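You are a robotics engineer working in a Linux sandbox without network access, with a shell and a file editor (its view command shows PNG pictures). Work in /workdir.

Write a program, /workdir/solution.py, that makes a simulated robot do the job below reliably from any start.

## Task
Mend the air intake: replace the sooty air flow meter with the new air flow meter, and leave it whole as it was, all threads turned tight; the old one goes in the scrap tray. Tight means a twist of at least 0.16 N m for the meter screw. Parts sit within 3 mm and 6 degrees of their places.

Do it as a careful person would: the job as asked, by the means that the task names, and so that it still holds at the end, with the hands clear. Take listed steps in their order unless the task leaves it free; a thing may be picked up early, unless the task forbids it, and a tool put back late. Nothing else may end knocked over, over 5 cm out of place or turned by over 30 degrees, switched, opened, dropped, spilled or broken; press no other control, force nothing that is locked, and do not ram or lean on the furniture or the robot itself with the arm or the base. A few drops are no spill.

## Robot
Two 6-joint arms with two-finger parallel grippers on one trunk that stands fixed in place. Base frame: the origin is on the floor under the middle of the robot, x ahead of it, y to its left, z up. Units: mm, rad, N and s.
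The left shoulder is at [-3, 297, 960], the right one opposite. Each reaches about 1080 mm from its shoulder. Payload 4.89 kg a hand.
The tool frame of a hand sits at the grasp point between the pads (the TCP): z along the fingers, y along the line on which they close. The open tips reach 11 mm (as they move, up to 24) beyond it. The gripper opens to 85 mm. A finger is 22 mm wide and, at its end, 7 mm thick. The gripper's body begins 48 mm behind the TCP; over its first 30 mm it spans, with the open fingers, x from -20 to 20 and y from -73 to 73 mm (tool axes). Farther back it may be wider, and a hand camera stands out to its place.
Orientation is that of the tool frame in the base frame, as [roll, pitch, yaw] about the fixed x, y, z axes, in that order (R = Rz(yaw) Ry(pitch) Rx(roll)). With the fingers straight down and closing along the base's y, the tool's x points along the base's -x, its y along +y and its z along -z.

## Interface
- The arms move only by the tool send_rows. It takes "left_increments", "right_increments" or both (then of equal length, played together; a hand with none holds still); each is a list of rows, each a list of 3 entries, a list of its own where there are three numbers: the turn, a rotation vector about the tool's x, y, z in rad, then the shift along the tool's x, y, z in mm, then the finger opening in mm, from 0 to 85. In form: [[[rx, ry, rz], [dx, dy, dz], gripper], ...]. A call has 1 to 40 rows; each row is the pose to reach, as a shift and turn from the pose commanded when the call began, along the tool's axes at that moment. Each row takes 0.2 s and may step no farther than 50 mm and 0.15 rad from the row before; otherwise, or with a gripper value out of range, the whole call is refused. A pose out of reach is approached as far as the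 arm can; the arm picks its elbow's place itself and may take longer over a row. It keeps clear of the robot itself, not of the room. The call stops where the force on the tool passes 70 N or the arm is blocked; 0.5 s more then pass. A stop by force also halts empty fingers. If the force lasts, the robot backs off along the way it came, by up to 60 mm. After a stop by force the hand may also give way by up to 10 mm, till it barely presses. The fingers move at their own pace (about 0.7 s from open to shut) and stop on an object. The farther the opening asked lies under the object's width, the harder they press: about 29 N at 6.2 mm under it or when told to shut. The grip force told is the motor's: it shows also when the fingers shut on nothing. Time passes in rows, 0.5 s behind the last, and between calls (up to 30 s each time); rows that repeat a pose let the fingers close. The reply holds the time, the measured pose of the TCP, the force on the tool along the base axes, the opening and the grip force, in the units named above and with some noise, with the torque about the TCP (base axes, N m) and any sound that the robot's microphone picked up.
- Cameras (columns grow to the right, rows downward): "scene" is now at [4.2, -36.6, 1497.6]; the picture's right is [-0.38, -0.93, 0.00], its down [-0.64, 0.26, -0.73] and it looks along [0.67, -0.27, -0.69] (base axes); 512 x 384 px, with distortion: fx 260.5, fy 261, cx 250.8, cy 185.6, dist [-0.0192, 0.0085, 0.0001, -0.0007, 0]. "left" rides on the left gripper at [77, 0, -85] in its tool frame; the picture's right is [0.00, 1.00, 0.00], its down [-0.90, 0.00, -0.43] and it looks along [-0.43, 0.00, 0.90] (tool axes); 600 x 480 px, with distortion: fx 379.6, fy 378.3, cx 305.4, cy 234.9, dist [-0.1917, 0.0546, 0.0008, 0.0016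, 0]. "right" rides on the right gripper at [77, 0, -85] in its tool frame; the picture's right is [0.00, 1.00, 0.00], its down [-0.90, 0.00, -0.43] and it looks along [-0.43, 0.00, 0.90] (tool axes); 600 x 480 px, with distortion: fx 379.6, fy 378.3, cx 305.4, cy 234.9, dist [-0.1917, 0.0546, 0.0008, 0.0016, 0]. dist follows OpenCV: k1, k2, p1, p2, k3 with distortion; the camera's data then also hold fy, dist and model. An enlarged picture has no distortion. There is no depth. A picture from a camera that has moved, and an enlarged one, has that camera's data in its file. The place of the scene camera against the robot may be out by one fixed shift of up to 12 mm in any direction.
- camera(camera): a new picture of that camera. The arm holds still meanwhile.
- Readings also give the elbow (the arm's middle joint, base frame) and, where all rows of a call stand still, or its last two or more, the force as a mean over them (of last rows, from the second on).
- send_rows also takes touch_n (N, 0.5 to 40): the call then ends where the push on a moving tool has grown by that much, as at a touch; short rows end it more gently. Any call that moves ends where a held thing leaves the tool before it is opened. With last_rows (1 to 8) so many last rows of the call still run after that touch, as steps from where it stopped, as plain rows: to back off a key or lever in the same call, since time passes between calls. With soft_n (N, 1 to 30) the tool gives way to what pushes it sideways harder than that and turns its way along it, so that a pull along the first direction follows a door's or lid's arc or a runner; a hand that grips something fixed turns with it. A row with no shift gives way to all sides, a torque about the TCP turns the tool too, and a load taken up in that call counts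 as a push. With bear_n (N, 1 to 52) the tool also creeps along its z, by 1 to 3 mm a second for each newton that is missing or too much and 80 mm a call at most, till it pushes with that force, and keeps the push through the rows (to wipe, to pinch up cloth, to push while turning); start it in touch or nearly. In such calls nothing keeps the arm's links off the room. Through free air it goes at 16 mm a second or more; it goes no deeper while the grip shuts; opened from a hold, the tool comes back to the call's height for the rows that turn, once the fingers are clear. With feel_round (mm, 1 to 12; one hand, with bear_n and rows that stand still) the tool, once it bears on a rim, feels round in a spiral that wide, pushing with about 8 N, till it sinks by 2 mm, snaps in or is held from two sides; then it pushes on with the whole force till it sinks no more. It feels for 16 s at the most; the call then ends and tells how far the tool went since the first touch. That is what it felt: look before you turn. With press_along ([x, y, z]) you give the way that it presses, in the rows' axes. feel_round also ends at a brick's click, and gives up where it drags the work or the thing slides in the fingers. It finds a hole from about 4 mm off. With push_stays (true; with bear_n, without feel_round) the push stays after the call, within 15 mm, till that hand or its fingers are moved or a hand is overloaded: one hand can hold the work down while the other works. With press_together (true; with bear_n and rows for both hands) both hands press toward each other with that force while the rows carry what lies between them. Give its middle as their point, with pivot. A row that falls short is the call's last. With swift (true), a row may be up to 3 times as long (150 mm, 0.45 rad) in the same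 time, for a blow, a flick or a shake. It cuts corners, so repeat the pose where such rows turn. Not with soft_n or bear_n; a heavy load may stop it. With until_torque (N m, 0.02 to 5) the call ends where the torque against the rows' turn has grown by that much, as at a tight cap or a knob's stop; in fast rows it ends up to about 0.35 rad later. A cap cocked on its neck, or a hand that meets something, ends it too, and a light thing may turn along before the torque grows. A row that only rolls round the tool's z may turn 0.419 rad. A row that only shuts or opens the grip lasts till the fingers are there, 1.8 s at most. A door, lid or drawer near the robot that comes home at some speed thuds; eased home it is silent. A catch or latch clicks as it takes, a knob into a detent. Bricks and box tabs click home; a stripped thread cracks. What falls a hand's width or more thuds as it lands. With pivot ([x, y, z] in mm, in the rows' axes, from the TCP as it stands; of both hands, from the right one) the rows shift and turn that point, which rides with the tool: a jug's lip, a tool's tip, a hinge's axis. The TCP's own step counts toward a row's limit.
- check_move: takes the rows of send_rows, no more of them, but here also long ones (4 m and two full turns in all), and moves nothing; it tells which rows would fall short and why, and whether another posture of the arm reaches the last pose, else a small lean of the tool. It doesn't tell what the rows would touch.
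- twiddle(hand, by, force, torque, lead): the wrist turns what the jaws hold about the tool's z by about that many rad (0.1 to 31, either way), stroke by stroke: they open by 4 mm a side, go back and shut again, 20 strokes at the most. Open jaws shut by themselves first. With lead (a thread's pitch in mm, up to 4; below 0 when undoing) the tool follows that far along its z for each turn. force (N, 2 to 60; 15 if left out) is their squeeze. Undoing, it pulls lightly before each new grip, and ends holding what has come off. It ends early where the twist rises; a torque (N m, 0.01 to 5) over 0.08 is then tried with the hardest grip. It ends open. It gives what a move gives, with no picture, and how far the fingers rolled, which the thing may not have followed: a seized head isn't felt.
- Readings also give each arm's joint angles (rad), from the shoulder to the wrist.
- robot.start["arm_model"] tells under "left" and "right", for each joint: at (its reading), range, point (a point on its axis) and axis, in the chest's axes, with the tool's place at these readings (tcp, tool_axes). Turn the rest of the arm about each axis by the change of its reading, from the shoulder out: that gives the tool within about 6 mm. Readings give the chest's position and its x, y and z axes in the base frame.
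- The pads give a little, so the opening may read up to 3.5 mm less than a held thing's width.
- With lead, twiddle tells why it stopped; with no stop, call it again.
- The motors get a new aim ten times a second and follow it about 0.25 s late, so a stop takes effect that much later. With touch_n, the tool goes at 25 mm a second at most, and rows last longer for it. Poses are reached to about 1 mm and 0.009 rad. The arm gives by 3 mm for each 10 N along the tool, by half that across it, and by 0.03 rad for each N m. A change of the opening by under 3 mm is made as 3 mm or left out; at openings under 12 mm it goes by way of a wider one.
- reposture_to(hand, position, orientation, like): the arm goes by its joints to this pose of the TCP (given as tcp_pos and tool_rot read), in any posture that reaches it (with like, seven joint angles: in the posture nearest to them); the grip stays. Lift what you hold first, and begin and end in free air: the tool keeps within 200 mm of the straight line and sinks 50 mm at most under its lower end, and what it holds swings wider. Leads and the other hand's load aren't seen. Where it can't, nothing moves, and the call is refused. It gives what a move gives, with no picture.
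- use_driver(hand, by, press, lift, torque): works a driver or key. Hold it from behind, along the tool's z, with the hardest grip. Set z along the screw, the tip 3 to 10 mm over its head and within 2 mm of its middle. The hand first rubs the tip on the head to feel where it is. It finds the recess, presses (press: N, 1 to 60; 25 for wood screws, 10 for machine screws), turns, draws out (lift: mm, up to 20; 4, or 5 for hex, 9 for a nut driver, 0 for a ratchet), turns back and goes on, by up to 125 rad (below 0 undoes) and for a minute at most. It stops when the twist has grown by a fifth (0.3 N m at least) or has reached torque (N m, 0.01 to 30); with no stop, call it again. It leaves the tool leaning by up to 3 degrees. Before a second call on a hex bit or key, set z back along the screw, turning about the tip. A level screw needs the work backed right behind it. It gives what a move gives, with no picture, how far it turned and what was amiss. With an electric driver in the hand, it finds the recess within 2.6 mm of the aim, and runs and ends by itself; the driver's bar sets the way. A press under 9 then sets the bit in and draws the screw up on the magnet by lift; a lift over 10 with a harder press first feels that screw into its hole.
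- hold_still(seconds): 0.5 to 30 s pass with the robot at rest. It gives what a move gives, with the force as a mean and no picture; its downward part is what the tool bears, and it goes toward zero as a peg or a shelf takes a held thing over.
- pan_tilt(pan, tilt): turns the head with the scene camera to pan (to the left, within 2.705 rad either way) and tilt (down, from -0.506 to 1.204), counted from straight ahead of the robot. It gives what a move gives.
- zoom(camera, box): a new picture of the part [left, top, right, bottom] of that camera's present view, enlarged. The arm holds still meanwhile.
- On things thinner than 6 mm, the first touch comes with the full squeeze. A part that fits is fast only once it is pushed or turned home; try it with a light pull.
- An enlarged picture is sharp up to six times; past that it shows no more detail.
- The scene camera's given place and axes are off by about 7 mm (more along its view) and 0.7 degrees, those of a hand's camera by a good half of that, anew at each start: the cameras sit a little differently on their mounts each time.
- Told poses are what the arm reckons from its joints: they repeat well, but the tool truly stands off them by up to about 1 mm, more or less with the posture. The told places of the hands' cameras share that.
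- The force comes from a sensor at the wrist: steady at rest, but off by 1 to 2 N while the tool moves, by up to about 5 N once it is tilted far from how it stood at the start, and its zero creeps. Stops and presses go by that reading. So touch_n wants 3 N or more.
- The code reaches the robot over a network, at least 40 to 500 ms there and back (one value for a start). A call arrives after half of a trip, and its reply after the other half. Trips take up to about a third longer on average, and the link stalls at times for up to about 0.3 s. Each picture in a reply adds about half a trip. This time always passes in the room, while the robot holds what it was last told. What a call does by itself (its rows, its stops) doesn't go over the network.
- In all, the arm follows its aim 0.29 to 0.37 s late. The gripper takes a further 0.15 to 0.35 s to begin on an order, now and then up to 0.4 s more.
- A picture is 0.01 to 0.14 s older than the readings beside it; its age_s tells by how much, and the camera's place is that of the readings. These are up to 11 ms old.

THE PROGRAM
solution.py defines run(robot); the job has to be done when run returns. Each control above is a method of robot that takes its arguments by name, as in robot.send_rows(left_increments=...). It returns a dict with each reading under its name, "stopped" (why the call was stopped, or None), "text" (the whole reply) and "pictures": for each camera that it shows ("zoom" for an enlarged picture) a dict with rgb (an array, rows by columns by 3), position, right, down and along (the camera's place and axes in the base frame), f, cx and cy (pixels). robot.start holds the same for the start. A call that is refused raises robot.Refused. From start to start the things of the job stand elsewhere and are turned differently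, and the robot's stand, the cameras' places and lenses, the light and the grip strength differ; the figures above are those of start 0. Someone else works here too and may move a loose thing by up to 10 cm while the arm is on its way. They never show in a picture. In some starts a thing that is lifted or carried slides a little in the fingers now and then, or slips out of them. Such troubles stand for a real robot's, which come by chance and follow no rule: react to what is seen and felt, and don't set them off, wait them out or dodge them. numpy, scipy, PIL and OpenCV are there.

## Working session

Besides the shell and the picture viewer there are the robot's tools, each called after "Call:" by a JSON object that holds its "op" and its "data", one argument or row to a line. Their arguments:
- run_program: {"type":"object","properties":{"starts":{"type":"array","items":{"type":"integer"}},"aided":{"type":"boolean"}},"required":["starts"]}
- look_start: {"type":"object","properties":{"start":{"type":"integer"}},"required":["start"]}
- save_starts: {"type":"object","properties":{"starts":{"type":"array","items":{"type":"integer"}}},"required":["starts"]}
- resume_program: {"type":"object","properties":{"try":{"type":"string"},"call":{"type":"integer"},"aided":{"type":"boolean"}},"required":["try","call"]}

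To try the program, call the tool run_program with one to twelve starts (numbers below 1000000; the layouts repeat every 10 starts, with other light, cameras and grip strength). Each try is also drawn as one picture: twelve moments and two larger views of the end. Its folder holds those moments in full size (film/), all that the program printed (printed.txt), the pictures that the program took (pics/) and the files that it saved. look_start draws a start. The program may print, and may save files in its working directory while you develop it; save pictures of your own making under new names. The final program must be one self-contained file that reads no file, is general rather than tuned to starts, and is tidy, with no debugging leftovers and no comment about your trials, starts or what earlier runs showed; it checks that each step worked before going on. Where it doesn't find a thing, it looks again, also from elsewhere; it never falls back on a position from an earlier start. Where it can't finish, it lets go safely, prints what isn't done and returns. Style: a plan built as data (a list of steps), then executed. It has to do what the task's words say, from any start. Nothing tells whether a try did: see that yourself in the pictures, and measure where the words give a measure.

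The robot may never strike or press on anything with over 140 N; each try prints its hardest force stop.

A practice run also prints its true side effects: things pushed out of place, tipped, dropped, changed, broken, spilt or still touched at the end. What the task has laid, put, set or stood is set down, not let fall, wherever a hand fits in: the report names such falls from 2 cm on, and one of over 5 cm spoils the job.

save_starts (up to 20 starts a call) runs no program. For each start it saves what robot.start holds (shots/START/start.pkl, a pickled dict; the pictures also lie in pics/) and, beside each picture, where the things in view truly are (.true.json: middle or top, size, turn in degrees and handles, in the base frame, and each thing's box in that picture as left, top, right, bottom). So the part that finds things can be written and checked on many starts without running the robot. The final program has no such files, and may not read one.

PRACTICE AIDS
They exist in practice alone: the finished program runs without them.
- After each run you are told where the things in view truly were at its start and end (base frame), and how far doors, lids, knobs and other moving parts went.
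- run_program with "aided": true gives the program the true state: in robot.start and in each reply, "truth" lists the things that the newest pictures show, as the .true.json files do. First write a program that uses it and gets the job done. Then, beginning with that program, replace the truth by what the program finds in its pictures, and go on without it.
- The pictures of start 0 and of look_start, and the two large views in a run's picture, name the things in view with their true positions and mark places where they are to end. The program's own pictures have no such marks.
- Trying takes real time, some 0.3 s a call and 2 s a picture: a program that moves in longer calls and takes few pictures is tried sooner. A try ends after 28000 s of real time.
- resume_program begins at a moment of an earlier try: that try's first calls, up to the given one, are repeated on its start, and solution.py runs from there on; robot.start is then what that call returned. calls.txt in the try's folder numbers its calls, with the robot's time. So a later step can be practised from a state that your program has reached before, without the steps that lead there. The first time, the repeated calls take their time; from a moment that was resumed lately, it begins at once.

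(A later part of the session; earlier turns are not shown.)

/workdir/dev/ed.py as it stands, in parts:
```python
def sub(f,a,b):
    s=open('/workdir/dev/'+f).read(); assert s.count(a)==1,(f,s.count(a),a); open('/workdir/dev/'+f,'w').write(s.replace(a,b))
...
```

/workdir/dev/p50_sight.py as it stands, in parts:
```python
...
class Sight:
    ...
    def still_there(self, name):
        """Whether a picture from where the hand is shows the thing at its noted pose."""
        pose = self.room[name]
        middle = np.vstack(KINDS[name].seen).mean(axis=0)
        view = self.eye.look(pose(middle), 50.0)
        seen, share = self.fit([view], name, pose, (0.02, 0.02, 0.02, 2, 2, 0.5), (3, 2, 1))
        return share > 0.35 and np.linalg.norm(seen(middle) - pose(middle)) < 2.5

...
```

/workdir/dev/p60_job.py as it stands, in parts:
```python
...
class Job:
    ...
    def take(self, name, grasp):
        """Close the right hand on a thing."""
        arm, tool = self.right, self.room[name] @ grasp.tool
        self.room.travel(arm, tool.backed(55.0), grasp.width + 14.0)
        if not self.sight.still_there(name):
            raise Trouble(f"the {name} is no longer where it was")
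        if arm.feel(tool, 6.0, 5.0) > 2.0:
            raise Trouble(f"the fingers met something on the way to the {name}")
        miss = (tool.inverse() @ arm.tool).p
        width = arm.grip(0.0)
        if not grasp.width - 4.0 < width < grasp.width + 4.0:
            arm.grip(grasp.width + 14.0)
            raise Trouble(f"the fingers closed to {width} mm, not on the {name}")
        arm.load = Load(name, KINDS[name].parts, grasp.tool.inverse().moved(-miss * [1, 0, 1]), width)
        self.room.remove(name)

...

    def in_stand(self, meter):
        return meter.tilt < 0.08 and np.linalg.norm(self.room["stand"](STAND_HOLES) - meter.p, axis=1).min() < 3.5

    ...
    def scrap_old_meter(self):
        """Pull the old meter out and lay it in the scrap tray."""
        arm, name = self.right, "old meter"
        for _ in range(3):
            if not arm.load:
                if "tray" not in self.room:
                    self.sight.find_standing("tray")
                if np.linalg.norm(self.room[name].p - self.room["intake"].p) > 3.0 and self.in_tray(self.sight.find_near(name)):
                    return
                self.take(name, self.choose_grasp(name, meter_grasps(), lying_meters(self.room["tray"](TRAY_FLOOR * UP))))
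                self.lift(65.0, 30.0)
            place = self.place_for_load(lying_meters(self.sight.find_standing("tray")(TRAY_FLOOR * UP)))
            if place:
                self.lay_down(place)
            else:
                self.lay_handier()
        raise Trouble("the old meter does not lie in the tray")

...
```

```bash
cd /workdir/dev; cat p20_view.py p30_shape.py
```

```text
# ---------------------------------------------------------------- pictures

class View:
    """A picture with its camera. mount (turn, shift in the camera's axes) corrects the told pose."""

    def __init__(self, picture, mount):
        self.rgb = np.ascontiguousarray(picture["rgb"]).astype(np.uint8)
        self.told_p = np.array(picture["position"], float)
        axes = np.array([picture["right"], picture["down"], picture["along"]], float).T
        self.told_R = Rotation.from_matrix(axes).as_matrix()
        self.focal = np.array([picture["f"], picture.get("fy", picture["f"])], float)
        self.centre = np.array([picture["cx"], picture["cy"]], float)
        dist = picture.get("dist")
        self.dist = np.zeros(5) if dist is None else np.array(dist, float)
        self.size = np.array(self.rgb.shape[1::-1], float)
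        self.remount(mount)

    def remount(self, mount):
        self.p = self.told_p + self.told_R @ mount[3:]
        self.R = self.told_R @ turn(mount[:3])

    def project(self, points):
        local = (np.asarray(points, float) - self.p) @ self.R
        depth = np.maximum(local[..., 2], 1.0)
        x, y = local[..., 0] / depth, local[..., 1] / depth
        if self.dist.any():
            k1, k2, p1, p2, k3 = self.dist
            r2 = np.minimum(x * x + y * y, 2.5)
            gain = 1 + r2 * (k1 + r2 * (k2 + r2 * k3))
            x, y = (x * gain + 2 * p1 * x * y + p2 * (r2 + 2 * x * x),
                    y * gain + p1 * (r2 + 2 * y * y) + 2 * p2 * x * y)
        return np.stack([x, y], -1) * self.focal + self.centre

    def rays(self, pixels):
        pixels = np.asarray(pixels, float)
        xy = (pixels.reshape(-1, 2) - self.centre) / self.focal
        if self.dist.any():
            xy = cv2.undistortPoints(xy[:, None], np.eye(3), self.dist)[:, 0]
        rays = np.c_[xy, np.ones(len(xy))] @ self.R.T
        return (rays / np.linalg.norm(rays, axis=1, keepdims=True)).reshape(pixels.shape[:-1] + (3,))

    def on_level(self, pixels, z):
        rays = self.rays(pixels)
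        return self.p + rays * ((z - self.p[2]) / np.minimum(rays[..., 2], -1e-3))[..., None]

    def scale(self, point):
        """Pixels for each mm at that point."""
        return self.focal[0] / max((np.asarray(point) - self.p) @ self.R[:, 2], 1.0)

    def shows(self, points, margin=2.0):
        pixels = self.project(points)
        return np.all((pixels > margin) & (pixels < self.size - 1 - margin), axis=-1)

    def sample(self, image, points):
        """Values of an image of this view at a 2-D array of points in the room."""
        pixels = self.project(points).astype(np.float32)
        return cv2.remap(image, pixels, None, cv2.INTER_LINEAR, borderMode=cv2.BORDER_REPLICATE)

    def logs(self):
        """Logarithms of red, green and blue, so that steps count alike in light and shadow."""
        return np.log(cv2.GaussianBlur(self.rgb.astype(np.float32), (0, 0), 0.9) + 8.0)


def brightness(view):
    return view.logs.mean(axis=2)


def darkness(view):
    return -brightness(view)


def whiteness(view):
    return view.logs.min(axis=2)


def warmth(view):
    return view.logs[..., 0] - view.logs[..., 2]


def redness(view):
    return view.logs[..., 0] - view.logs[..., 1]


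def greenness(view):
    return view.logs[..., 1] - (view.logs[..., 0] + view.logs[..., 2]) / 2


def blackness(view):
    """High on dark, colourless things; the bench stays low even where it lies in shadow."""
    return 5.0 - brightness(view) - 2.0 * warmth(view)


def level_grid(centre, half, pitch):
    """A square of points on the level of centre; rows run along y, columns along x."""
    steps = np.arange(-half, half + pitch / 2, pitch)
    x, y = np.meshgrid(steps, steps)
    return np.asarray(centre, float) + np.stack([x, y, 0 * x], -1)


def meet(sightings):
    """The point nearest to the rays (view, pixel), and how far the worst ray misses it."""
    A, b, parts = np.zeros((3, 3)), np.zeros(3), []
    for view, pixel in sightings:
        ray = view.rays(pixel)
        across = np.eye(3) - np.outer(ray, ray)
        A, b = A + across, b + across @ view.p
        parts.append((across, view.p))
    point = np.linalg.lstsq(A, b, rcond=None)[0]
    return point, max(np.linalg.norm(across @ (point - p)) for across, p in parts)


def round_scores(view, image, centre, half, inner, outer):
    """For level points about centre, how far the image within the inner radii stands above all
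    four quarters of the band between the outer radii. Returns the points and their scores."""
    pitch = inner[1] / 10
    n = math.ceil(outer[1] / pitch)
    grid = level_grid(centre, half + n * pitch, pitch)
    patch = view.sample(image, grid)
    y, x = np.mgrid[-n:n + 1, -n:n + 1] * pitch
    r = np.hypot(x, y)

    def mean(where):
        return cv2.filter2D(patch, -1, (where / where.sum()).astype(np.float32))[n:-n, n:-n]

    band = (r >= outer[0]) & (r <= outer[1])
    quarters = [mean(band & side) for side in (x > abs(y), x < -abs(y), y > abs(x), y < -abs(x))]
    scores = mean((r >= inner[0]) & (r <= inner[1])) - (np.max(quarters, axis=0) + np.mean(quarters, axis=0)) / 2
    grid = grid[n:-n, n:-n]
    return grid, np.where(view.shows(grid), scores, -1.0)


def trace_circle(view, image, centre, radius, reach, ridge=False):
    """Fit a level circle, within reach of a guess, to the edge where the image falls outwards,
    or to its ridge. Returns its centre, its radius and the share of the rim that lies on it."""
    angles = np.linspace(0, 2 * math.pi, 72, endpoint=False)
    spokes = np.stack([np.cos(angles), np.sin(angles), 0 * angles], -1)
    centre, share = np.array(centre, float), 0.0
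    for span in (reach, max(reach / 2.5, 0.5)):
        steps = radius + np.linspace(-span, span, 41)
        values = view.sample(image, centre + spokes[:, None] * steps[None, :, None])
        values = ndimage.gaussian_filter1d(values, 1.0, axis=1)
        peaks = values - values.min(axis=1, keepdims=True) if ridge else -np.gradient(values, axis=1)
        weight = np.clip(peaks - 0.6 * peaks.max(axis=1, keepdims=True), 0, None) + 1e-12
        weight *= np.abs(np.arange(41) - peaks.argmax(axis=1)[:, None]) <= 10
        rim = spokes[:, :2] * ((weight * steps).sum(axis=1) / weight.sum(axis=1))[:, None]
        tolerance = max(0.08, 0.5 / view.scale(centre))
        fit = least_squares(lambda x: np.linalg.norm(rim - x[:2], axis=1) - x[2], [0.0, 0.0, radius],
                            loss="cauchy", f_scale=tolerance)
        centre, radius = centre + [fit.x[0], fit.x[1], 0.0], fit.x[2]
        share = np.mean(np.abs(fit.fun) < 2 * tolerance)
    return centre, radius, share


def find_hole(view, guess, radius, reach, contrast=0.3):
    """The middle of a dark round hole on the level of the guess, or None."""
    image = darkness(view)
    grid, scores = round_scores(view, image, guess, reach, (0, 0.9 * radius), (1.1 * radius, 1.4 * radius))
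    best = np.unravel_index(scores.argmax(), scores.shape)
    if scores[best] < contrast:
        return None
    centre, found, share = trace_circle(view, image, grid[best], radius, 0.25 * radius)
    return centre if share > 0.6 and abs(found / radius - 1) < 0.12 else None


def fit_mount(sightings, marks, apart):
    """The camera's error on its mount and the places of two level marks, that far apart, from
    sightings (view, number of the mark, pixel). Also returns the misses in mm."""
    spread = np.array([0.005] * 3 + [2.5] * 3)

    def misses(x):
        a, b = places = x[6:].reshape(2, 3)
        out = [0.1 * x[:6] / spread, [3 * (np.linalg.norm(a - b) - apart), 3 * (a[2] - b[2])]]
        for view, k, pixel in sightings:
            view.remount(x[:6])
            out.append((view.project(places[k]) - pixel) / view.scale(places[k]))
        return np.concatenate(out)

    fit = least_squares(misses, np.r_[np.zeros(6), np.ravel(marks)], x_scale=np.r_[spread, np.ones(6)])
    return fit.x[:6], fit.x[6:].reshape(2, 3), np.abs(misses(fit.x)[8:])


# ---------------------------------------------------------------- shapes and their outlines

def block(x, y, z, edge=0.0):
    """Corners of a box, given by its three ranges, with its edges rounded off."""
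    corners = np.array([[a, b, c] for a in x for b in y for c in z], float)
    if not edge:
        return corners
    inward = np.sign(corners.mean(axis=0) - corners) * edge
    bevels = np.array([[0, 1, 1], [1, 0, 1], [1, 1, 0], [1, 0.3, 0.3], [0.3, 1, 0.3], [0.3, 0.3, 1]])
    return (corners[:, None] + inward[:, None] * bevels).reshape(-1, 3)


def lathe(profile, x=0.0, y=0.0, sides=24):
    """A round solid about an upright axis, from (radius, height) pairs."""
    a = np.linspace(0, 2 * math.pi, sides, endpoint=False)
    return np.vstack([np.c_[x + r * np.cos(a), y + r * np.sin(a), np.full(sides, z)] for r, z in profile])


def slab(corners, z):
    return np.array([[x, y, h] for x, y in corners for h in z], float)


class Solid:
    """Convex parts at a pose in the room."""

    def __init__(self, parts, pose):
        self.pose, self.parts = pose, [pose(part) for part in parts]
        self.faces = [np.unique(ConvexHull(part).equations.round(4), axis=0) for part in self.parts]

    def distance(self, points):
        """How far points are outside, never overstated; below 0 inside."""
        return np.min([(points @ f[:, :3].T + f[:, 3]).max(axis=-1) for f in self.faces], axis=0)

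    def hides(self, eye, points):
        hidden = np.zeros(points.shape[:-1], bool)
        for f in self.faces:
            rate = (points - eye) @ f[:, :3].T
            at = -(f[:, :3] @ eye + f[:, 3]) / np.where(rate == 0, 1e-9, rate)
            enter, leave = np.where(rate < 0, at, 0.0).max(axis=-1), np.where(rate >= 0, at, 1.0).min(axis=-1)
            hidden |= enter < np.minimum(leave, 0.995)
        return hidden


def skin(parts, gap):
    """Points spread over a model's corners and edges, about gap apart."""
    points = []
    for part in parts:
        for a, b in itertools.combinations(part[ConvexHull(part).vertices], 2):
            points.append(np.linspace(a, b, 2 + int(np.linalg.norm(a - b) / gap)))
    points = np.vstack(points)
    points = points[Solid(parts, Pose(np.zeros(3))).distance(points) > -0.8]
    chosen, far = [], np.linalg.norm(points - points.mean(axis=0), axis=1)
    while far.max() > gap or not chosen:
        chosen.append(points[far.argmax()])
        far = np.minimum(far if len(chosen) > 1 else np.inf, np.linalg.norm(points - chosen[-1], axis=1))
    return np.array(chosen)


def paint(view, parts, shrink=1):
    """The mask that convex parts (in room coordinates) cover in a view, made smaller by shrink."""
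    mask = np.zeros((int(view.size[1]) // shrink, int(view.size[0]) // shrink), np.uint8)
    for part in parts:
        part = part[(part - view.p) @ view.R[:, 2] > 10.0]
        if len(part):
            pixels = np.clip((view.project(part) + 0.5) / shrink - 0.5, -4000, 4000)
            cv2.fillConvexPoly(mask, cv2.convexHull(np.round(pixels * 8).astype(np.int32)), 1, shift=3)
    return mask


def outline(view, parts, pose, gap, ignored):
    """Points of the model that form its outline in a view, with their outward normals there."""
    placed = [pose(part) for part in parts]
    cover = paint(view, placed) | ignored
    points, normals = [np.zeros((0, 3))], [np.zeros((0, 2))]
    for world in placed:
        pixels = view.project(world)
        hull = cv2.convexHull(pixels.astype(np.float32), returnPoints=False)[:, 0]
        hull = np.r_[hull, hull[0]]
        edges = np.diff(pixels[hull], axis=0)
        lengths = np.linalg.norm(edges, axis=1) + 1e-9
        ends = np.cumsum(lengths)
        along = np.arange(gap / 2, min(ends[-1], 6000.0), gap)
        k = np.searchsorted(ends, along)
        s = (1 - (ends[k] - along) / lengths[k])[:, None]
        points.append(world[hull[k]] * (1 - s) + world[hull[k + 1]] * s)
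        normals.append(edges[k][:, ::-1] * [1, -1] / lengths[k][:, None])
    points, normals = np.vstack(points), np.vstack(normals)
    inside = view.shows(points, 5.0)
    points, normals = points[inside], normals[inside]
    outside = np.round(view.project(points) + 2.5 * normals).astype(int)
    free = cover[outside[:, 1], outside[:, 0]] == 0
    return points[free], normals[free]


def find_edges(image, pixels, normals, reach, least):
    """Offsets along the normals to the best fall of the image, and whether there is one."""
    steps = np.arange(-math.ceil(reach) - 2, math.ceil(reach) + 3, dtype=float)
    lines = (pixels[:, None] + normals[:, None] * steps[None, :, None]).astype(np.float32)
    profile = cv2.remap(image, lines, None, cv2.INTER_LINEAR, borderMode=cv2.BORDER_REPLICATE)
    fall = profile[:, :-2] - profile[:, 2:]
    steps = steps[1:-1]
    best = (fall * np.exp(-0.5 * (steps / (reach + 1)) ** 2))[:, 1:-1].argmax(axis=1) + 1
    rows = np.arange(len(best))
    before, peak, after = fall[rows, best - 1], fall[rows, best], fall[rows, best + 1]
    shift = np.clip((after - before) / np.maximum(4 * peak - 2 * before - 2 * after, 1e-6), -0.5, 0.5)
    return steps[best] + shift, peak > least


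def fit_outline(views, feature, parts, pose, stiff, reaches, least, solids=(), ignored=None, axes=np.eye(3)):
    """Move a model till its outline lies on the edges where the feature falls outwards. stiff
    holds the expected errors (turns about and shifts along axes; 0 locks one), reaches the search
    widths in mm. Returns the pose and the share of the outline that found its edge."""
    stiff = np.array(stiff, float)
    free = stiff > 0
    images = [feature(view) for view in views]
    ignored = ignored or [0] * len(views)
    first, total, share = pose, np.zeros(6), 0.0
    for reach in reaches:
        rows, misses, count = [np.zeros((0, 6))], [np.zeros(0)], 0
        for view, image, mask in zip(views, images, ignored):
            scale = view.scale(pose.p)
            world, normals = outline(view, parts, pose, max(3.0, 0.4 * scale), mask)
            for solid in solids:
                seen = ~solid.hides(view.p, world)
                world, normals = world[seen], normals[seen]
            if not len(world):
                continue
            pixels = view.project(world)
            offsets, good = find_edges(image, pixels, normals, max(1.5, reach * scale), least)
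            pull = np.stack([((view.project(world + 0.1 * e) - pixels) * normals).sum(axis=1) for e in np.eye(3)], -1)
            rows.append((np.c_[np.cross(world - pose.p, pull) @ axes, pull @ axes] * 10 / scale)[good])
            misses.append(offsets[good] / scale)
            count += len(world)
        J, miss = np.vstack(rows)[:, free], np.concatenate(misses)
        if len(miss) < 8:
            return first, 0.0
        width = max(reach / 3, 0.5 / scale, 0.1)
        hold, step = (3 * width / stiff[free]) ** 2, np.zeros(free.sum())
        for _ in range(6):
            weight = 1 / (1 + ((miss - J @ step) / width) ** 2)
            step = np.linalg.solve(J.T @ (J * weight[:, None]) + np.diag(hold),
                                   J.T @ (miss * weight) - hold * total[free])
        share = np.sum(np.abs(miss - J @ step) < max(0.4, 1.2 / scale)) / count
        total[free] += step
        full = np.zeros(6)
        full[free] = step
        pose = Pose(pose.p + axes @ full[3:], turn(axes @ full[:3]) @ pose.R)
    return pose, share


def blobs(image, levels, least, most):
    """Outlines of the patches that stand by each of the levels above the image's median."""
    areas = []
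    for level in np.median(image) + np.array(levels):
        mask = cv2.morphologyEx((image > level).astype(np.uint8), cv2.MORPH_OPEN, np.ones((2, 2), np.uint8))
        for contour in cv2.findContours(mask, cv2.RETR_LIST, cv2.CHAIN_APPROX_SIMPLE)[0]:
            area, middle = cv2.contourArea(contour, True), contour[:, 0].mean(axis=0)
            if contour.min() < 2 or np.any(contour[:, 0].max(axis=0) > np.array(image.shape[::-1]) - 3):
                continue
            if least < -area < most and not any(abs(area / a - 1) < 0.06 and np.abs(middle - m).max() < 8 for a, m in areas):
                areas.append((area, middle))
                yield contour


def centroid(mask):
    m = cv2.moments(mask, True)
    return np.array([m["m10"], m["m01"]]) / max(m["m00"], 1.0), m["m00"]


def lay_on_blob(view, contour, parts, level, period, convex):
    """The upright pose at which a model best covers a blob, and how well it does (0 to 1).
    The model's origin is on the given level; with none, the blob's size tells it."""
    shrink = 2 if cv2.contourArea(contour) > 1200 else 1
    blob = np.zeros((int(view.size[1]) // shrink, int(view.size[0]) // shrink), np.uint8)
    cv2.fillPoly(blob, [(cv2.convexHull(contour) if convex else contour) * 8 // shrink], 1, shift=3)
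    pixel, area = centroid(blob)
    corners = np.vstack(parts)
    middle = (corners.min(axis=0) + corners.max(axis=0)) / 2
    ray = view.rays(pixel * shrink)
    if ray[2] > -0.2:
        return None, 0.0
    distance = 600.0 if level is None else (level + middle[2] - view.p[2]) / ray[2]

    def lay(yaw, distance):
        aim = pixel
        for step in range(3):
            ray = view.rays(aim * shrink)
            if level is not None:
                distance = (level + middle[2] - view.p[2]) / min(ray[2], -0.1)
            pose = Pose(view.p + distance * ray - rz(yaw) @ middle, rz(yaw))
            mask = paint(view, [pose(part) for part in parts], shrink)
            painted, covered = centroid(mask)
            if not covered or (step == 0 and level is not None and not 0.4 < covered / area < 2.5):
                return 0.0, yaw, distance, pose
            aim, distance = aim + pixel - painted, distance * math.sqrt(covered / area)
        both = cv2.countNonZero(mask & blob)
        return both / (covered + area - both), yaw, distance, pose

    best = (0.0, 0.0, distance, None)
    for yaw in np.arange(0.0, period - 0.01, math.pi / 8):
        best = max(best, lay(yaw, best[2]), key=lambda b: b[0])
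    for step in (0.2, 0.1, 0.05) if best[0] > 0.5 else ():
        best = max(best, lay(best[1] - step, best[2]), lay(best[1] + step, best[2]), key=lambda b: b[0])
    return best[3], best[0]


def spot(view, image, levels, parts, level, period, fits=lambda pose: True, convex=True, least=0.7):
    """The upright pose of a model that best explains some bright blob of the image, or None."""
    best = (least, None)
    for contour in blobs(image, levels, 60, image.size / 3):
        pose, score = lay_on_blob(view, contour, parts, level, period, convex)
        if score > best[0] and fits(pose):
            best = (score, pose)
    return best[1]


def silhouette(view, image, around, size, ignored):
    """The patches near a point on which the image stands out from the background."""
    rows, columns = np.indices(image.shape)
    pixel = view.project(around)
    near = (np.hypot(columns - pixel[0], rows - pixel[1]) < size * view.scale(around)) & (ignored == 0)
    if near.sum() < 100:
        return np.zeros(image.shape, np.uint8)
    low, high = np.percentile(image[near], [45, 95])
    mask = cv2.morphologyEx(((image > 0.4 * low + 0.6 * high) & (ignored == 0)).astype(np.uint8),
                            cv2.MORPH_OPEN, np.ones((3, 3), np.uint8))
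    labels, count = ndimage.label(mask)
    weights = np.bincount(labels[near], minlength=count + 1) * (np.arange(count + 1) > 0)
    return ndimage.binary_fill_holes((weights > 0.25 * weights.max())[labels]).astype(np.uint8)


def search_poses(views, feature, parts, around, solids, ignored):
    """The likeliest poses of a thing that may lie any way near a point, from its silhouettes in
    several views. solids are what it can neither enter nor be seen through."""
    points = skin(parts, 8.0)
    middle = points.mean(axis=0)
    points, size = points - middle, np.linalg.norm(points - middle, axis=1).max()
    masks = [silhouette(view, feature(view), around, size, mask) for view, mask in zip(views, ignored)]
    if not all(mask.any() for mask in masks):
        return []
    around = meet([(view, centroid(mask)[0]) for view, mask in zip(views, masks)])[0]

    pitch, n = size / 14, 22
    grid = around + pitch * np.moveaxis(np.mgrid[-n:n + 1, -n:n + 1, -n:n + 1], 0, -1).reshape(2 * n + 1, -1, 3)
    outside = sum(np.clip(-solid.distance(grid), 0, None) for solid in solids)
    for view, mask, unknown in zip(views, masks, ignored):
        away = view.sample(cv2.distanceTransform(1 - (mask | unknown), cv2.DIST_L2, 3), grid) / view.scale(around)
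        for solid in solids:
            away[solid.hides(view.p, grid)] = 0.0
        outside = np.maximum(outside, away)
    outside = ndimage.gaussian_filter(outside.reshape([2 * n + 1] * 3), 0.5)
    field = np.stack([outside, *np.gradient(outside, pitch)], -1)

    turns = Rotation.random(900, random_state=1).as_matrix()
    shifts = np.zeros((len(turns), 1, 3))
    for step in range(24):
        arms = points @ turns.transpose(0, 2, 1)
        cells = np.clip(np.round((arms + shifts) / pitch).astype(int) + n, 0, 2 * n)
        values = field[cells[..., 0], cells[..., 1], cells[..., 2]]
        cost, push = (values[..., 0] ** 2).mean(axis=1), -values[..., 1:] * values[..., :1]
        shifts += 2.5 * push.mean(axis=1, keepdims=True)
        turns = turn(4.0 * np.cross(arms, push).mean(axis=1) / size ** 2) @ turns
        if step in (7, 15):
            keep = np.argsort(cost)[:len(cost) // 3]
            turns, shifts = turns[keep], shifts[keep]

    small = [mask[2::4, 2::4][:mask.shape[0] // 4, :mask.shape[1] // 4] for mask in masks]
    ranked = []
    for R, shift, miss in zip(turns, shifts[:, 0], cost):
        pose = Pose(around + shift - R @ middle, R)
        covered = [(paint(view, [pose(part) for part in parts], 4) & mask).sum() / max(mask.sum(), 1)
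                   for view, mask in zip(views, small)]
        ranked.append((np.mean(covered) - 0.1 * math.sqrt(miss), pose))
    poses = []
    for _, pose in sorted(ranked, key=lambda r: -r[0]):
        if all(np.linalg.norm(turn_of(pose.R.T @ other.R)) > 0.5 for other in poses):
            poses.append(pose)
    return poses[:3]
```

```bash
cd /workdir/dev; cat build.py xdev.py show.sh ed.py lib.py mont.py; ls ../runs
```

```text
"""build.py final | dev [stop=N] [from=runs/xxx:N] [extra=file]"""
import sys, glob, base64, zlib, pickle
src=''.join(open(f).read() for f in sorted(glob.glob('/workdir/dev/p[0-9][0-9]_*.py')))
if sys.argv[1]=='dev':
    o=dict(a.split('=') for a in sys.argv[2:]); res=None
    if 'from' in o:
        d,n=o['from'].split(':'); b=open(f'/workdir/runs/{d}/state{n}.pkl','rb').read(); res=base64.b64encode(zlib.compress(b)).decode(); print('resume', d, 'at call',pickle.loads(b)[1])
    src+=open('/workdir/dev/xdev.py').read()+f"\nATTEMPTS = {o.get('att',1)}\nSTOP = {o.get('stop',99)}\n"+(open('/workdir/dev/'+o['extra']).read() if 'extra' in o else '')+f"\nRESUME = {res!r}\n"
compile(src,'solution.py','exec'); open('/workdir/solution.py','w').write(src); print(len(src.splitlines()),'lines')


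# ======== dev hooks ========
import pickle, time, sys, os, traceback
np.set_printoptions(suppress=True, precision=2, linewidth=170)
Pose.__repr__ = lambda s: f"P({s.p} y{math.degrees(s.yaw):.1f} t{math.degrees(s.tilt):.1f})"
DEV = dict(calls=0, clock=0.0, truth={}, depth=0)
def say(*a): print(f"[{DEV['calls']:4d} {DEV['clock']:6.1f}]" + "  " * DEV['depth'], *a)
def brief(x):
    if isinstance(x, (View, Arm, Job)): return type(x).__name__[0]
    if isinstance(x, Grasp): return f"G(w{x.width} z{x.tool.R[:,2]} y{x.tool.R[:,1]})"
    if isinstance(x, (list, tuple)): return "[" + ", ".join(brief(y) for y in x[:4]) + (f"..{len(x)}" if len(x) > 4 else "") + "]"
    if isinstance(x, (float, np.floating)): return f"{x:.2f}"
    return str(x).replace("\n", "")
class Spy:
    def __init__(s, robot): s.r = robot; s.start = robot.start; s.Refused = robot.Refused; s.note(robot.start)
    def note(s, r):
        DEV['clock'] = r.get('clock', DEV['clock']); DEV['reply'] = r
        tr = r.get('truth') or []
        for n in {t['name'] for t in tr}: DEV['truth'][n] = [t for t in tr if t['name'] == n]
    def __getattr__(s, name):
        if name.startswith('__'): raise AttributeError(name)
        f = getattr(s.r, name)
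        def g(**k):
            DEV['calls'] += 1
            r = f(**k); s.note(r)
            if r.get('stopped'): say('   stop:', str(r['stopped'])[:160])
            for key in r:
                if 'sound' in key and r[key]: say('   sound:', r[key])
            return r
        return g
def trace(owner, name, after=None, args=True):
    f = getattr(owner, name) if isinstance(owner, type) else globals()[name]
    def g(*a, **k):
        DEV['depth'] += 1; t0 = time.process_time()
        try: r = f(*a, **k)
        except Trouble as e:
            DEV['depth'] -= 1; say(name, 'RAISED', e); raise
        DEV['depth'] -= 1
        say(name, brief([x for x in a if not isinstance(x, (Job, Sight, Room, Arm))]) if args else '', '->', brief(r), after(*a) if after else '', f'cpu {time.process_time()-t0:.1f}' if time.process_time() - t0 > 1 else '')
        return r
    if isinstance(owner, type): setattr(owner, name, g)
    else: globals()[name] = g
def armstate(a): return f"{a.side[0]} p={a.tool.p} f={a.force} m={a.moment} w={a.width} q5={a.q[5]:.2f}"
def tr(name): return [(t.get('centre'), t.get('yaw'), t.get('tilt')) for t in DEV['truth'].get(name, [])]
for n in ('find_standing', 'find_holes', 'see_screws', 'find_seat', 'find_loose', 'find_near', 'still_there', 'inspect_load', 'inspect_driver'):
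    if hasattr(Sight, n): trace(Sight, n)
trace(Sight, 'calibrate', lambda s: f"mount {np.degrees(s.eye.mount[:3])} {s.eye.mount[3:]} " + str({k: v.pose for k, v in s.room.things.items()}))
trace(Sight, 'survey', lambda s: str({k: v.pose for k, v in s.room.things.items()}))
trace(Arm, 'feel', lambda a, *x: armstate(a)); trace(Arm, 'grip', lambda a, *x: armstate(a))
for n in ('choose_grasp', 'place_for_load', 'take', 'let_go', 'lay_handier', 'recover', 'pass_driver'): trace(Job, n)
trace(Job, 'ready_left', lambda j: f"{j.depot} {j.left.q}")
for n in ('stroke', 'tighten'): trace(Job, n, lambda j, *a: armstate(j.right))
_fit = Sight.fit
def fit_(s, views, name, *a, **k):
    r = _fit(s, views, name, *a, **k); DEV.setdefault('shares', []).append(round(float(r[1]), 2)); return r
Sight.fit = fit_
for n in ('find_loose', 'find_near', 'still_there'):
    def mk(f):
        def g(*a, **k):
            DEV['shares'] = []
            try: return f(*a, **k)
            finally: say('     shares', DEV['shares'])
        return g
    setattr(Sight, n, mk(getattr(Sight, n)))
def freeze(job):
    def enc(o):
        if isinstance(o, Spy): return ('SPY',)
        if isinstance(o, (Grasp, Kind)): return ('NT', type(o).__name__, [enc(x) for x in o])
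        if type(o).__name__ in globals() and isinstance(globals()[type(o).__name__], type) and hasattr(o, '__dict__'):
            if id(o) in seen: return ('REF', id(o))
            seen.add(id(o)); return ('OBJ', type(o).__name__, id(o), {k: enc(v) for k, v in o.__dict__.items() if k != 'logs'})
        if isinstance(o, dict): return ('D', {k: enc(v) for k, v in o.items()})
        if isinstance(o, list): return ('L', [enc(v) for v in o])
        if isinstance(o, tuple): return ('T', [enc(v) for v in o])
        return ('V', o)
    seen = set(); return enc(job)
def thaw(e, spy):
    refs = {}
    def dec(e):
        if e[0] == 'SPY': return spy
        if e[0] == 'NT': return globals()[e[1]](*[dec(x) for x in e[2]])
        if e[0] == 'REF': return refs[e[1]]
        if e[0] == 'OBJ':
            o = refs[e[2]] = object.__new__(globals()[e[1]])
            for k, v in e[3].items(): o.__dict__[k] = dec(v)
            return o
        if e[0] == 'D': return {k: dec(v) for k, v in e[1].items()}
        if e[0] == 'L': return [dec(v) for v in e[1]]
        if e[0] == 'T': return tuple(dec(v) for v in e[1])
        return e[1]
    return dec(e)
def run(robot):
    spy = Spy(robot); first = 0
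    if RESUME:
        import base64, zlib
        first, DEV['calls'], e = pickle.loads(zlib.decompress(base64.b64decode(RESUME))); job = thaw(e, spy)
    else: job = Job(spy)
    for number, (title, *step) in enumerate(PLAN):
        if number < first: continue
        pickle.dump((number, DEV['calls'], freeze(job)), open(f'state{number}.pkl', 'wb'))
        if number == STOP: break
        say(f'==== {number} {title}')
        if not carry_out(job, title, *step):
            say('FAILED', title); break
    else:
        pickle.dump((len(PLAN), DEV['calls'], freeze(job)), open(f'state{len(PLAN)}.pkl', 'wb'))
    if 'extra' in globals(): extra(job)
    say('end')
#!/bin/bash
# show.sh [dir] [width]: printed.txt of the newest run
d=${1:-$(ls -d /workdir/runs/* | tail -1)}; [ -d "$d" ] || d=$(ls -d /workdir/runs/$1* | tail -1)
echo $d; cut -c1-${2:-220} $d/printed.txt
def sub(f,a,b):
    s=open('/workdir/dev/'+f).read(); assert s.count(a)==1,(f,s.count(a),a); open('/workdir/dev/'+f,'w').write(s.replace(a,b))
def between(f,a,b,new):
    s=open('/workdir/dev/'+f).read(); i=s.index(a); j=s.index(b,i) if b else len(s); open('/workdir/dev/'+f,'w').write(s[:i]+new+s[j:])
import glob
exec(''.join(open('/workdir/dev/'+f).read() for f in sorted(x.split('/')[-1] for x in glob.glob('/workdir/dev/p[0-9][0-9]_*.py'))))
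import pickle, json, time
np.set_printoptions(suppress=True, precision=3, linewidth=160)
def loadpic(path):
    from PIL import Image
    d=json.load(open(path.replace('.png','.json'))); d['rgb']=np.array(Image.open(path).convert('RGB')); return d
def sheet(ims, cols, w=400, out='/workdir/pics/m.png'):
    ims=[cv2.cvtColor(m,cv2.COLOR_GRAY2RGB) if m.ndim==2 else m for m in ims]
    ims=[cv2.resize(m,(w,int(m.shape[0]*w/m.shape[1])),interpolation=cv2.INTER_AREA if m.shape[1]>w else cv2.INTER_CUBIC) for m in ims]
    h=max(m.shape[0] for m in ims); W=np.zeros((h*((len(ims)+cols-1)//cols),w*min(cols,len(ims)),3),np.uint8)
    for i,m in enumerate(ims): W[(i//cols)*h:(i//cols)*h+m.shape[0],(i%cols)*w:(i%cols+1)*w]=m
    cv2.imwrite(out,W[...,::-1])
def draw(im, view, pts, col=(255,255,0), r=0):
    for q in view.project(np.asarray(pts).reshape(-1,3)):
        if np.all(np.abs(q)<5000): cv2.circle(im,(int(q[0]*8),int(q[1]*8)),max(6,r*8),col,-1 if r==0 else 1,cv2.LINE_AA,3)
def ring(c,r,n=60):
    a=np.linspace(0,2*np.pi,n); return np.asarray(c)+r*np.stack([np.cos(a),np.sin(a),0*a],-1)
def data(s): return pickle.load(open(f'/workdir/runs/014_start{s}/data.pkl','rb'))
def wire(im, view, parts, pose, col=(255,255,0)):
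    for part in parts:
        h=cv2.convexHull(np.round(np.clip(view.project(pose(part)),-4000,4000)*8).astype(np.int32)); cv2.polylines(im,[h],True,col,1,cv2.LINE_AA,3)
import sys
from PIL import Image, ImageDraw
def mont(files, out, cols=3, w=600):
    ims=[Image.open(f).convert('RGB') for f in files]
    ims=[m.resize((w,int(m.height*w/m.width)),Image.LANCZOS) if m.width!=w else m for m in ims]
    h=max(m.height for m in ims); rows=(len(ims)+cols-1)//cols
    W=Image.new('RGB',(w*min(cols,len(ims)),h*rows))
    for i,m in enumerate(ims):
        ImageDraw.Draw(m).text((3,3),'/'.join(files[i].split('/')[-3::2]),fill=(255,255,0))
        W.paste(m,((i%cols)*w,(i//cols)*h))
    W.save(out)
if __name__=='__main__':
    mont(sys.argv[3:],'/workdir/pics/m.png',int(sys.argv[1]),int(sys.argv[2]))
002_start1
003_start0
004_start1
004_start2
004_start3
004_start4
004_start5
004_start6
004_start7
004_start8
004_start9
005_start5
006_start5
007_start5
008_start5
009_start5
010_start5
011_start5
012_start5
013_start16
013_start2
013_start4
013_start5
014_start20
014_start21
014_start22
014_start23
014_start24
014_start25
014_start26
014_start27
014_start28
014_start29
015_start35
016_start35
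017_start35
018_start35
019_start5
020_start5
021_start5
022_start5
```

```bash
cd /workdir/dev; python3 - <<'E'
from ed import *
sub('p60_job.py','''        if not self.sight.still_there(name):
''','''        if not self.seated(self.room[name]) and not self.sight.still_there(name):
''')
sub('p60_job.py','''    def in_stand(self, meter):''','''    def seated(self, meter):
        return np.linalg.norm(meter.p - self.room["intake"].p) < 3.0

    def in_stand(self, meter):''')
sub('p60_job.py','''np.linalg.norm(self.room[name].p - self.room["intake"].p) > 3.0 and self.in_tray''','''not self.seated(self.room[name]) and self.in_tray''')
E
python3 build.py dev from=022_start5:11
```

```text
resume 022_start5 at call 178
1971 lines
```

View /workdir/start0/pics/000_scene.png

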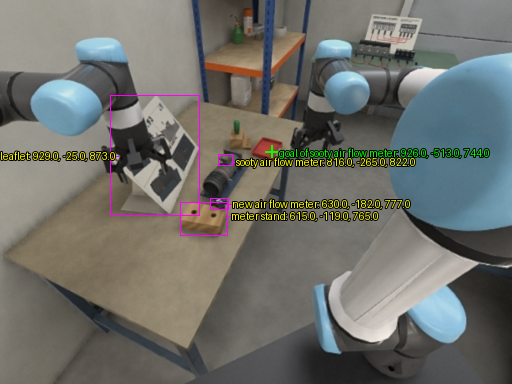

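Call:
{"op": "resume_program", "data": {
  "try": "runs/022_start5",
  "call": 178,
  "aided": true
}}

```text
start 5: the program ran to its end; ended at 636 s after 67 calls; force stops 0; side effects: meter driver is still touched; picture: runs/023_start5/film.png
truly, at the start (base frame, mm): new air flow meter middle [517.0, -116.0, 757.0], turned -26.0 degrees; meter screw middle [799.0, -248.0, 837.0], turned -45.0 degrees; meter screw middle [822.0, -294.0, 837.0], turned -45.0 degrees; sooty air flow meter middle [816.0, -265.0, 822.0], turned -45.0 degrees; scrap tray top [902.0, -478.0, 744.0], turned -45.0 degrees; meter stand middle [626.0, -110.0, 765.0], turned -45.0 degrees
truly, at the end (base frame, mm): new air flow meter middle [603.0, -139.0, 777.0], turned -165.0 degrees; meter screw middle [627.0, -132.0, 798.0], turned 115.0 degrees; meter screw middle [575.0, -129.0, 798.0], turned 99.0 degrees; sooty air flow meter middle [904.0, -478.0, 759.0], turned 159.0 degrees; green screwdriver middle [451.0, 39.0, 869.0], turned 59.0 degrees; meter stand middle [626.0, -110.0, 765.0], turned -45.0 degrees
1] y60.0 t81.0), P([ 923.27 -479.58  762.21] y90.0 t81.0)..48]] -> G(w40.0 z[ 0.5   0.   -0.87] y[ 0. -1.  0.])  cpu 1.1
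[ 180  500.6]   feel [P([ 813.32 -259.72  864.61] y-44.9 t150.0), 6.00, 5.00] -> -0.34 r p=[ 813.4 -259.6  864.2] f=[-1.3  1.2  0.2] m=[-0.23 -0.18  0.02] w=53.5 q5=-2.26 
[ 181  502.3]   grip [0.00] -> 39.90 r p=[ 813.2 -259.6  864.2] f=[-2.1  0.7  0.5] m=[-0.2  -0.19  0.03] w=39.9 q5=-2.26 
[ 181  502.3] take [old meter, G(w40.0 z[ 0.5   0.   -0.87] y[ 0. -1.  0.])] -> None  
[ 182  506.0] feel [P([ 813.31 -259.67  929.43] y-44.9 t150.0), 30.00, 5.00] -> -1.77 r p=[ 813.2 -259.6  931.2] f=[-1.9  1.4 -0.3] m=[-0.24 -0.25  0.03] w=39.9 q5=-2.26 
[ 184  508.8] find_standing [tray] -> P([ 902.32 -479.51  740.92] y134.9 t0.0)  
[ 184  508.8] place_for_load [[P([ 902.82 -492.04  762.21] y0.0 t81.0), P([ 909.01 -490.11  762.21] y30.0 t81.0), P([ 913.41 -485.34  762.21] y60.0 t81.0), P([ 914.84 -479.01  762.21] y90.0 t81.0)..48]] -> P([ 891.3  -480.51  771.85] y-150.0 t62.0)  
[ 186  516.2]      stop: stopped in row 16 (right hand): the force on the tool changed by as much as was asked; the commanded pose now lies on the row's line, as far along as the tool g
[ 186  516.2] feel [P([ 875.91 -497.48  787.06] y-150.0 t148.0), 4.00, 2.50] -> 5.33 r p=[ 876.3 -497.4  792.4] f=[-1.   0.3  0.5] m=[-0.09 -0.11 -0.04] w=39.9 q5=-0.83 
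[ 187  518.3]   grip [53.90] -> 53.50 r p=[ 876.3 -497.5  792.5] f=[-0.3  0.5  0.8] m=[-0.1   0.   -0.03] w=53.5 q5=-0.83 
[ 188  520.2] let_go [] -> None  
[ 245  635.8]   find_loose [old meter] -> P([587.88 -92.81 733.3 ] y39.0 t107.1)  cpu 21.5
[ 245  635.8]        shares [0.14, 0.13, 0.15, 0.11, 0.17, 0.13, 0.15, 0.17, 0.16, 0.1, 0.1, 0.06, 0.04, 0.06, 0.18, 0.16, 0.0, 0.0, 0.13, 0.13, 0.06, 0.07, 0.0, 0.05, 0.03, 0.02, 0.08, 0.02, 0.13, 0.12, 0.07, 0.09, 0.05, 0.03, 0.08, 0.0, 0.07, 0.07, 0.09, 0.04, 0.15, 0.68]
[ 245  635.8] find_near [old meter] -> P([587.88 -92.81 733.3 ] y39.0 t107.1)  cpu 21.7
[ 245  635.8]      shares [0.14, 0.13, 0.15, 0.11, 0.17, 0.13, 0.15, 0.17, 0.16, 0.1, 0.1, 0.06, 0.04, 0.06, 0.18, 0.16, 0.0, 0.0, 0.13, 0.13, 0.06, 0.07, 0.0, 0.05, 0.03, 0.02, 0.08, 0.02, 0.13, 0.12, 0.07, 0.09, 0.05, 0.03, 0.08, 0.0, 0.07, 0.07, 0.09, 0.04, 0.15, 0.68]
[ 245  635.8] choose_grasp RAISED the hand cannot get at the old meter
lay the old meter in the scrap tray: the hand cannot get at the old meter
[ 245  635.8] recover [] -> None  
[ 245  635.8] FAILED lay the old meter in the scrap tray
[ 245  635.8] end
```

```bash
cd /workdir; ls runs/023_start5/pics | head -20; cat runs/023_start5/calls.txt | sed -n 176,200p | cut -c1-200; ls runs/023_start5/pics/*zoom* | head -9 | xargs python3 dev/mont.py 3 480
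```

```text
221_zoom.json
221_zoom.png
228_zoom.json
228_zoom.png
234_zoom.json
234_zoom.png
236_zoom.json
236_zoom.png
238_zoom.json
238_zoom.png
240_zoom.json
240_zoom.png
243_zoom.json
243_zoom.png
245_right.json
245_right.png
247_zoom.json
247_zoom.png
249_zoom.json
249_zoom.png
176 487.6 s zoom
177 493.4 s send_rows
178 493.7 s zoom
179 497.4 s send_rows
180 500.6 s send_rows
181 502.3 s send_rows
182 506.0 s send_rows
183 508.8 s send_rows
184 509.1 s zoom
185 512.0 s send_rows
186 516.2 s send_rows
187 518.3 s send_rows
188 520.2 s send_rows
189 522.9 s send_rows
190 523.2 s zoom
191 529.0 s send_rows
192 529.2 s zoom
193 531.0 s send_rows
194 531.3 s zoom
195 534.9 s send_rows
196 535.2 s zoom
197 538.7 s send_rows
198 539.0 s zoom
199 544.0 s send_rows
200 544.3 s cameraTraceback (most recent call last):
  File "/workdir/dev/mont.py", line 13, in <module>
    mont(sys.argv[3:],'/workdir/pics/m.png',int(sys.argv[1]),int(sys.argv[2]))
    ~~~~^^^^^^^^^^^^^^^^^^^^^^^^^^^^^^^^^^^^^^^^^^^^^^^^^^^^^^^^^^^^^^^^^^^^^^
  File "/workdir/dev/mont.py", line 4, in mont
    ims=[Image.open(f).convert('RGB') for f in files]
         ~~~~~~~~~~^^^
    raise UnidentifiedImageError(msg)
PIL.UnidentifiedImageError: cannot identify image file 'runs/023_start5/pics/221_zoom.json'
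```

View /workdir/pics/m.png

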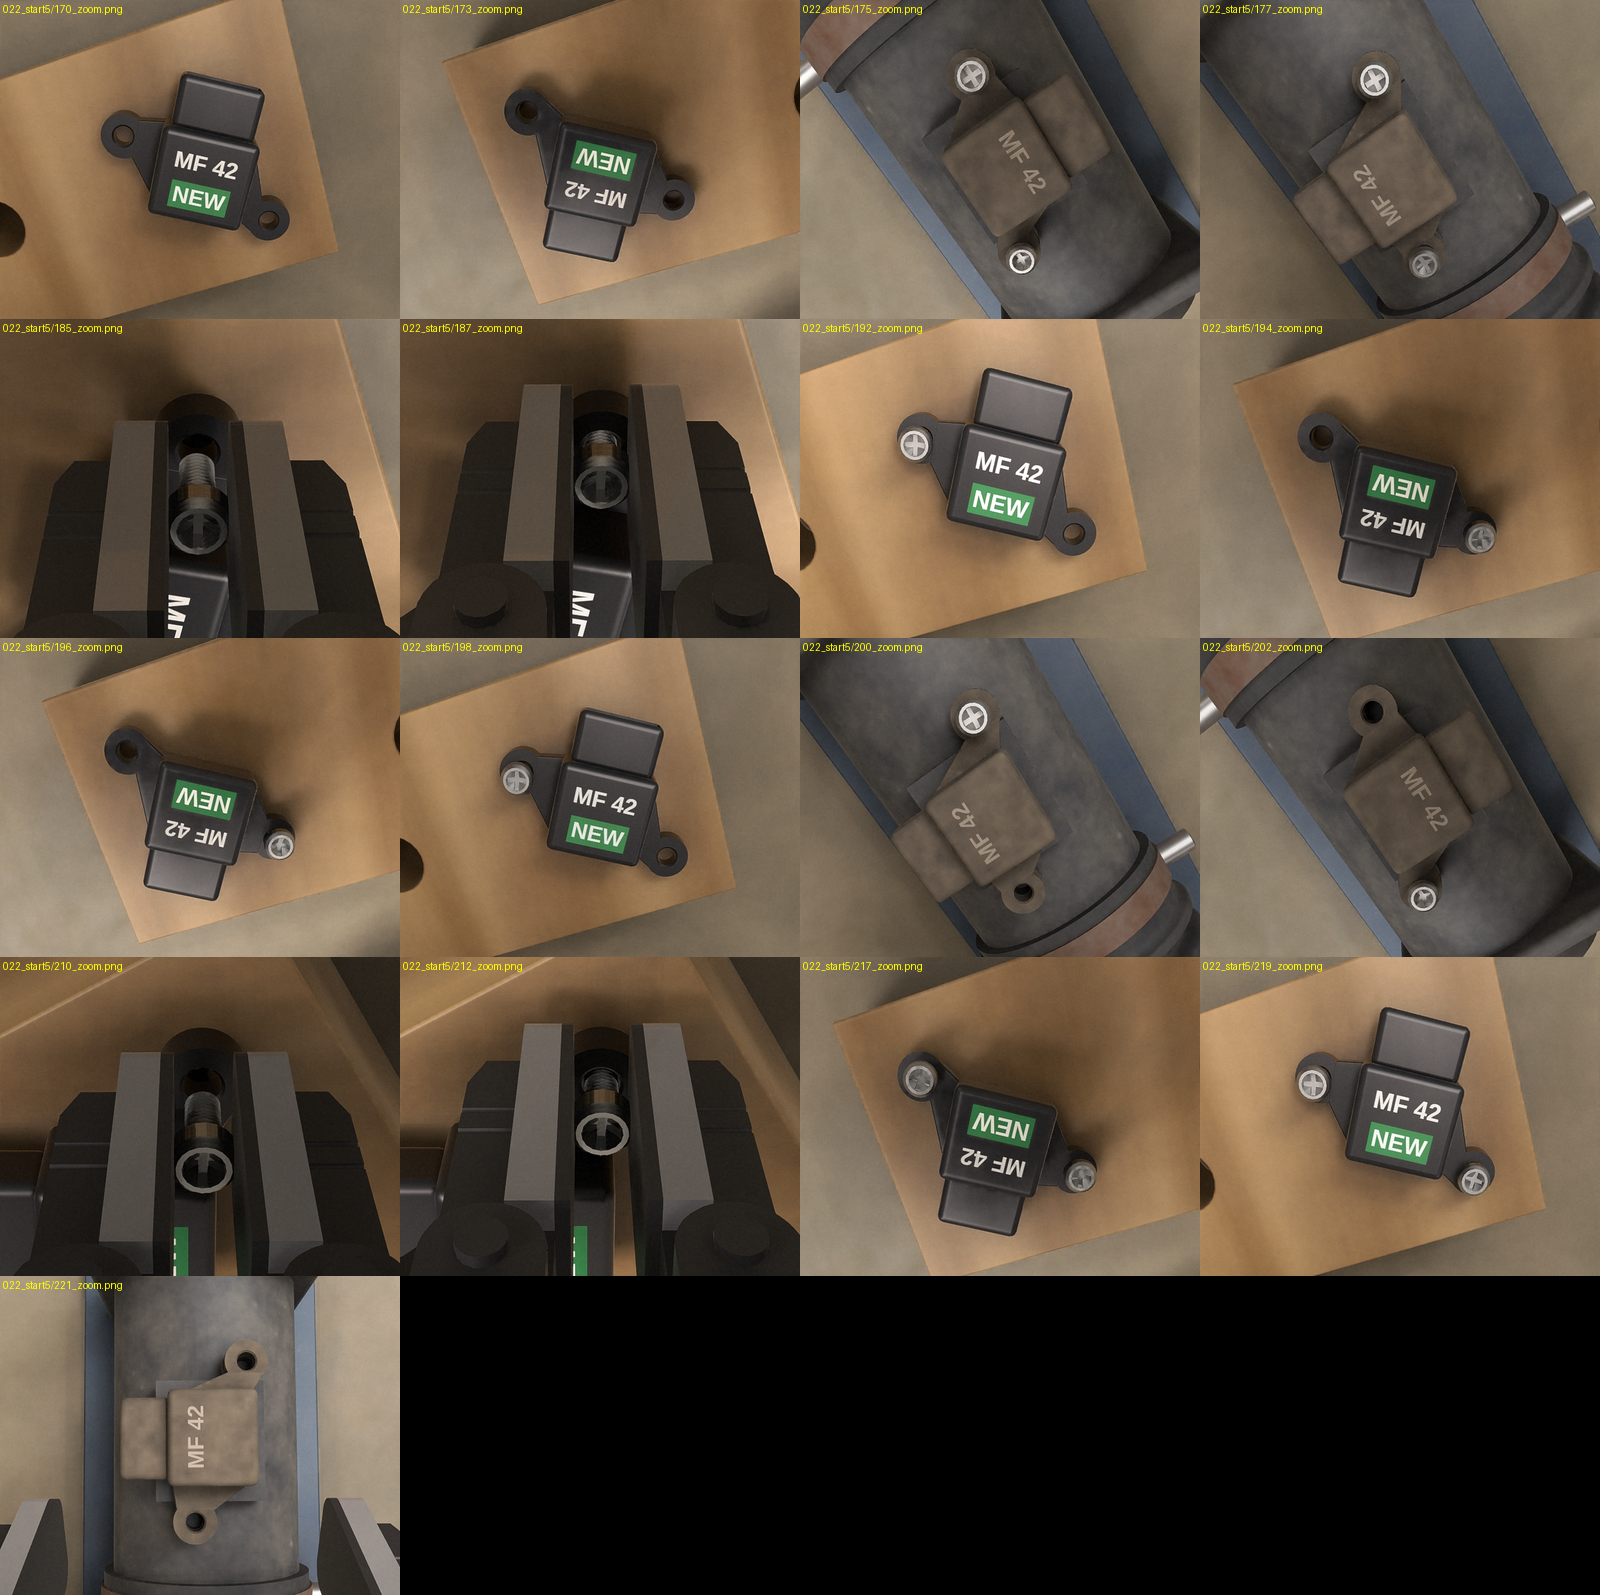

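```bash
cd /workdir; ls runs/023_start5/pics/*.png | head -12 | xargs python3 dev/mont.py 4 400
```

```text
(no output)
```

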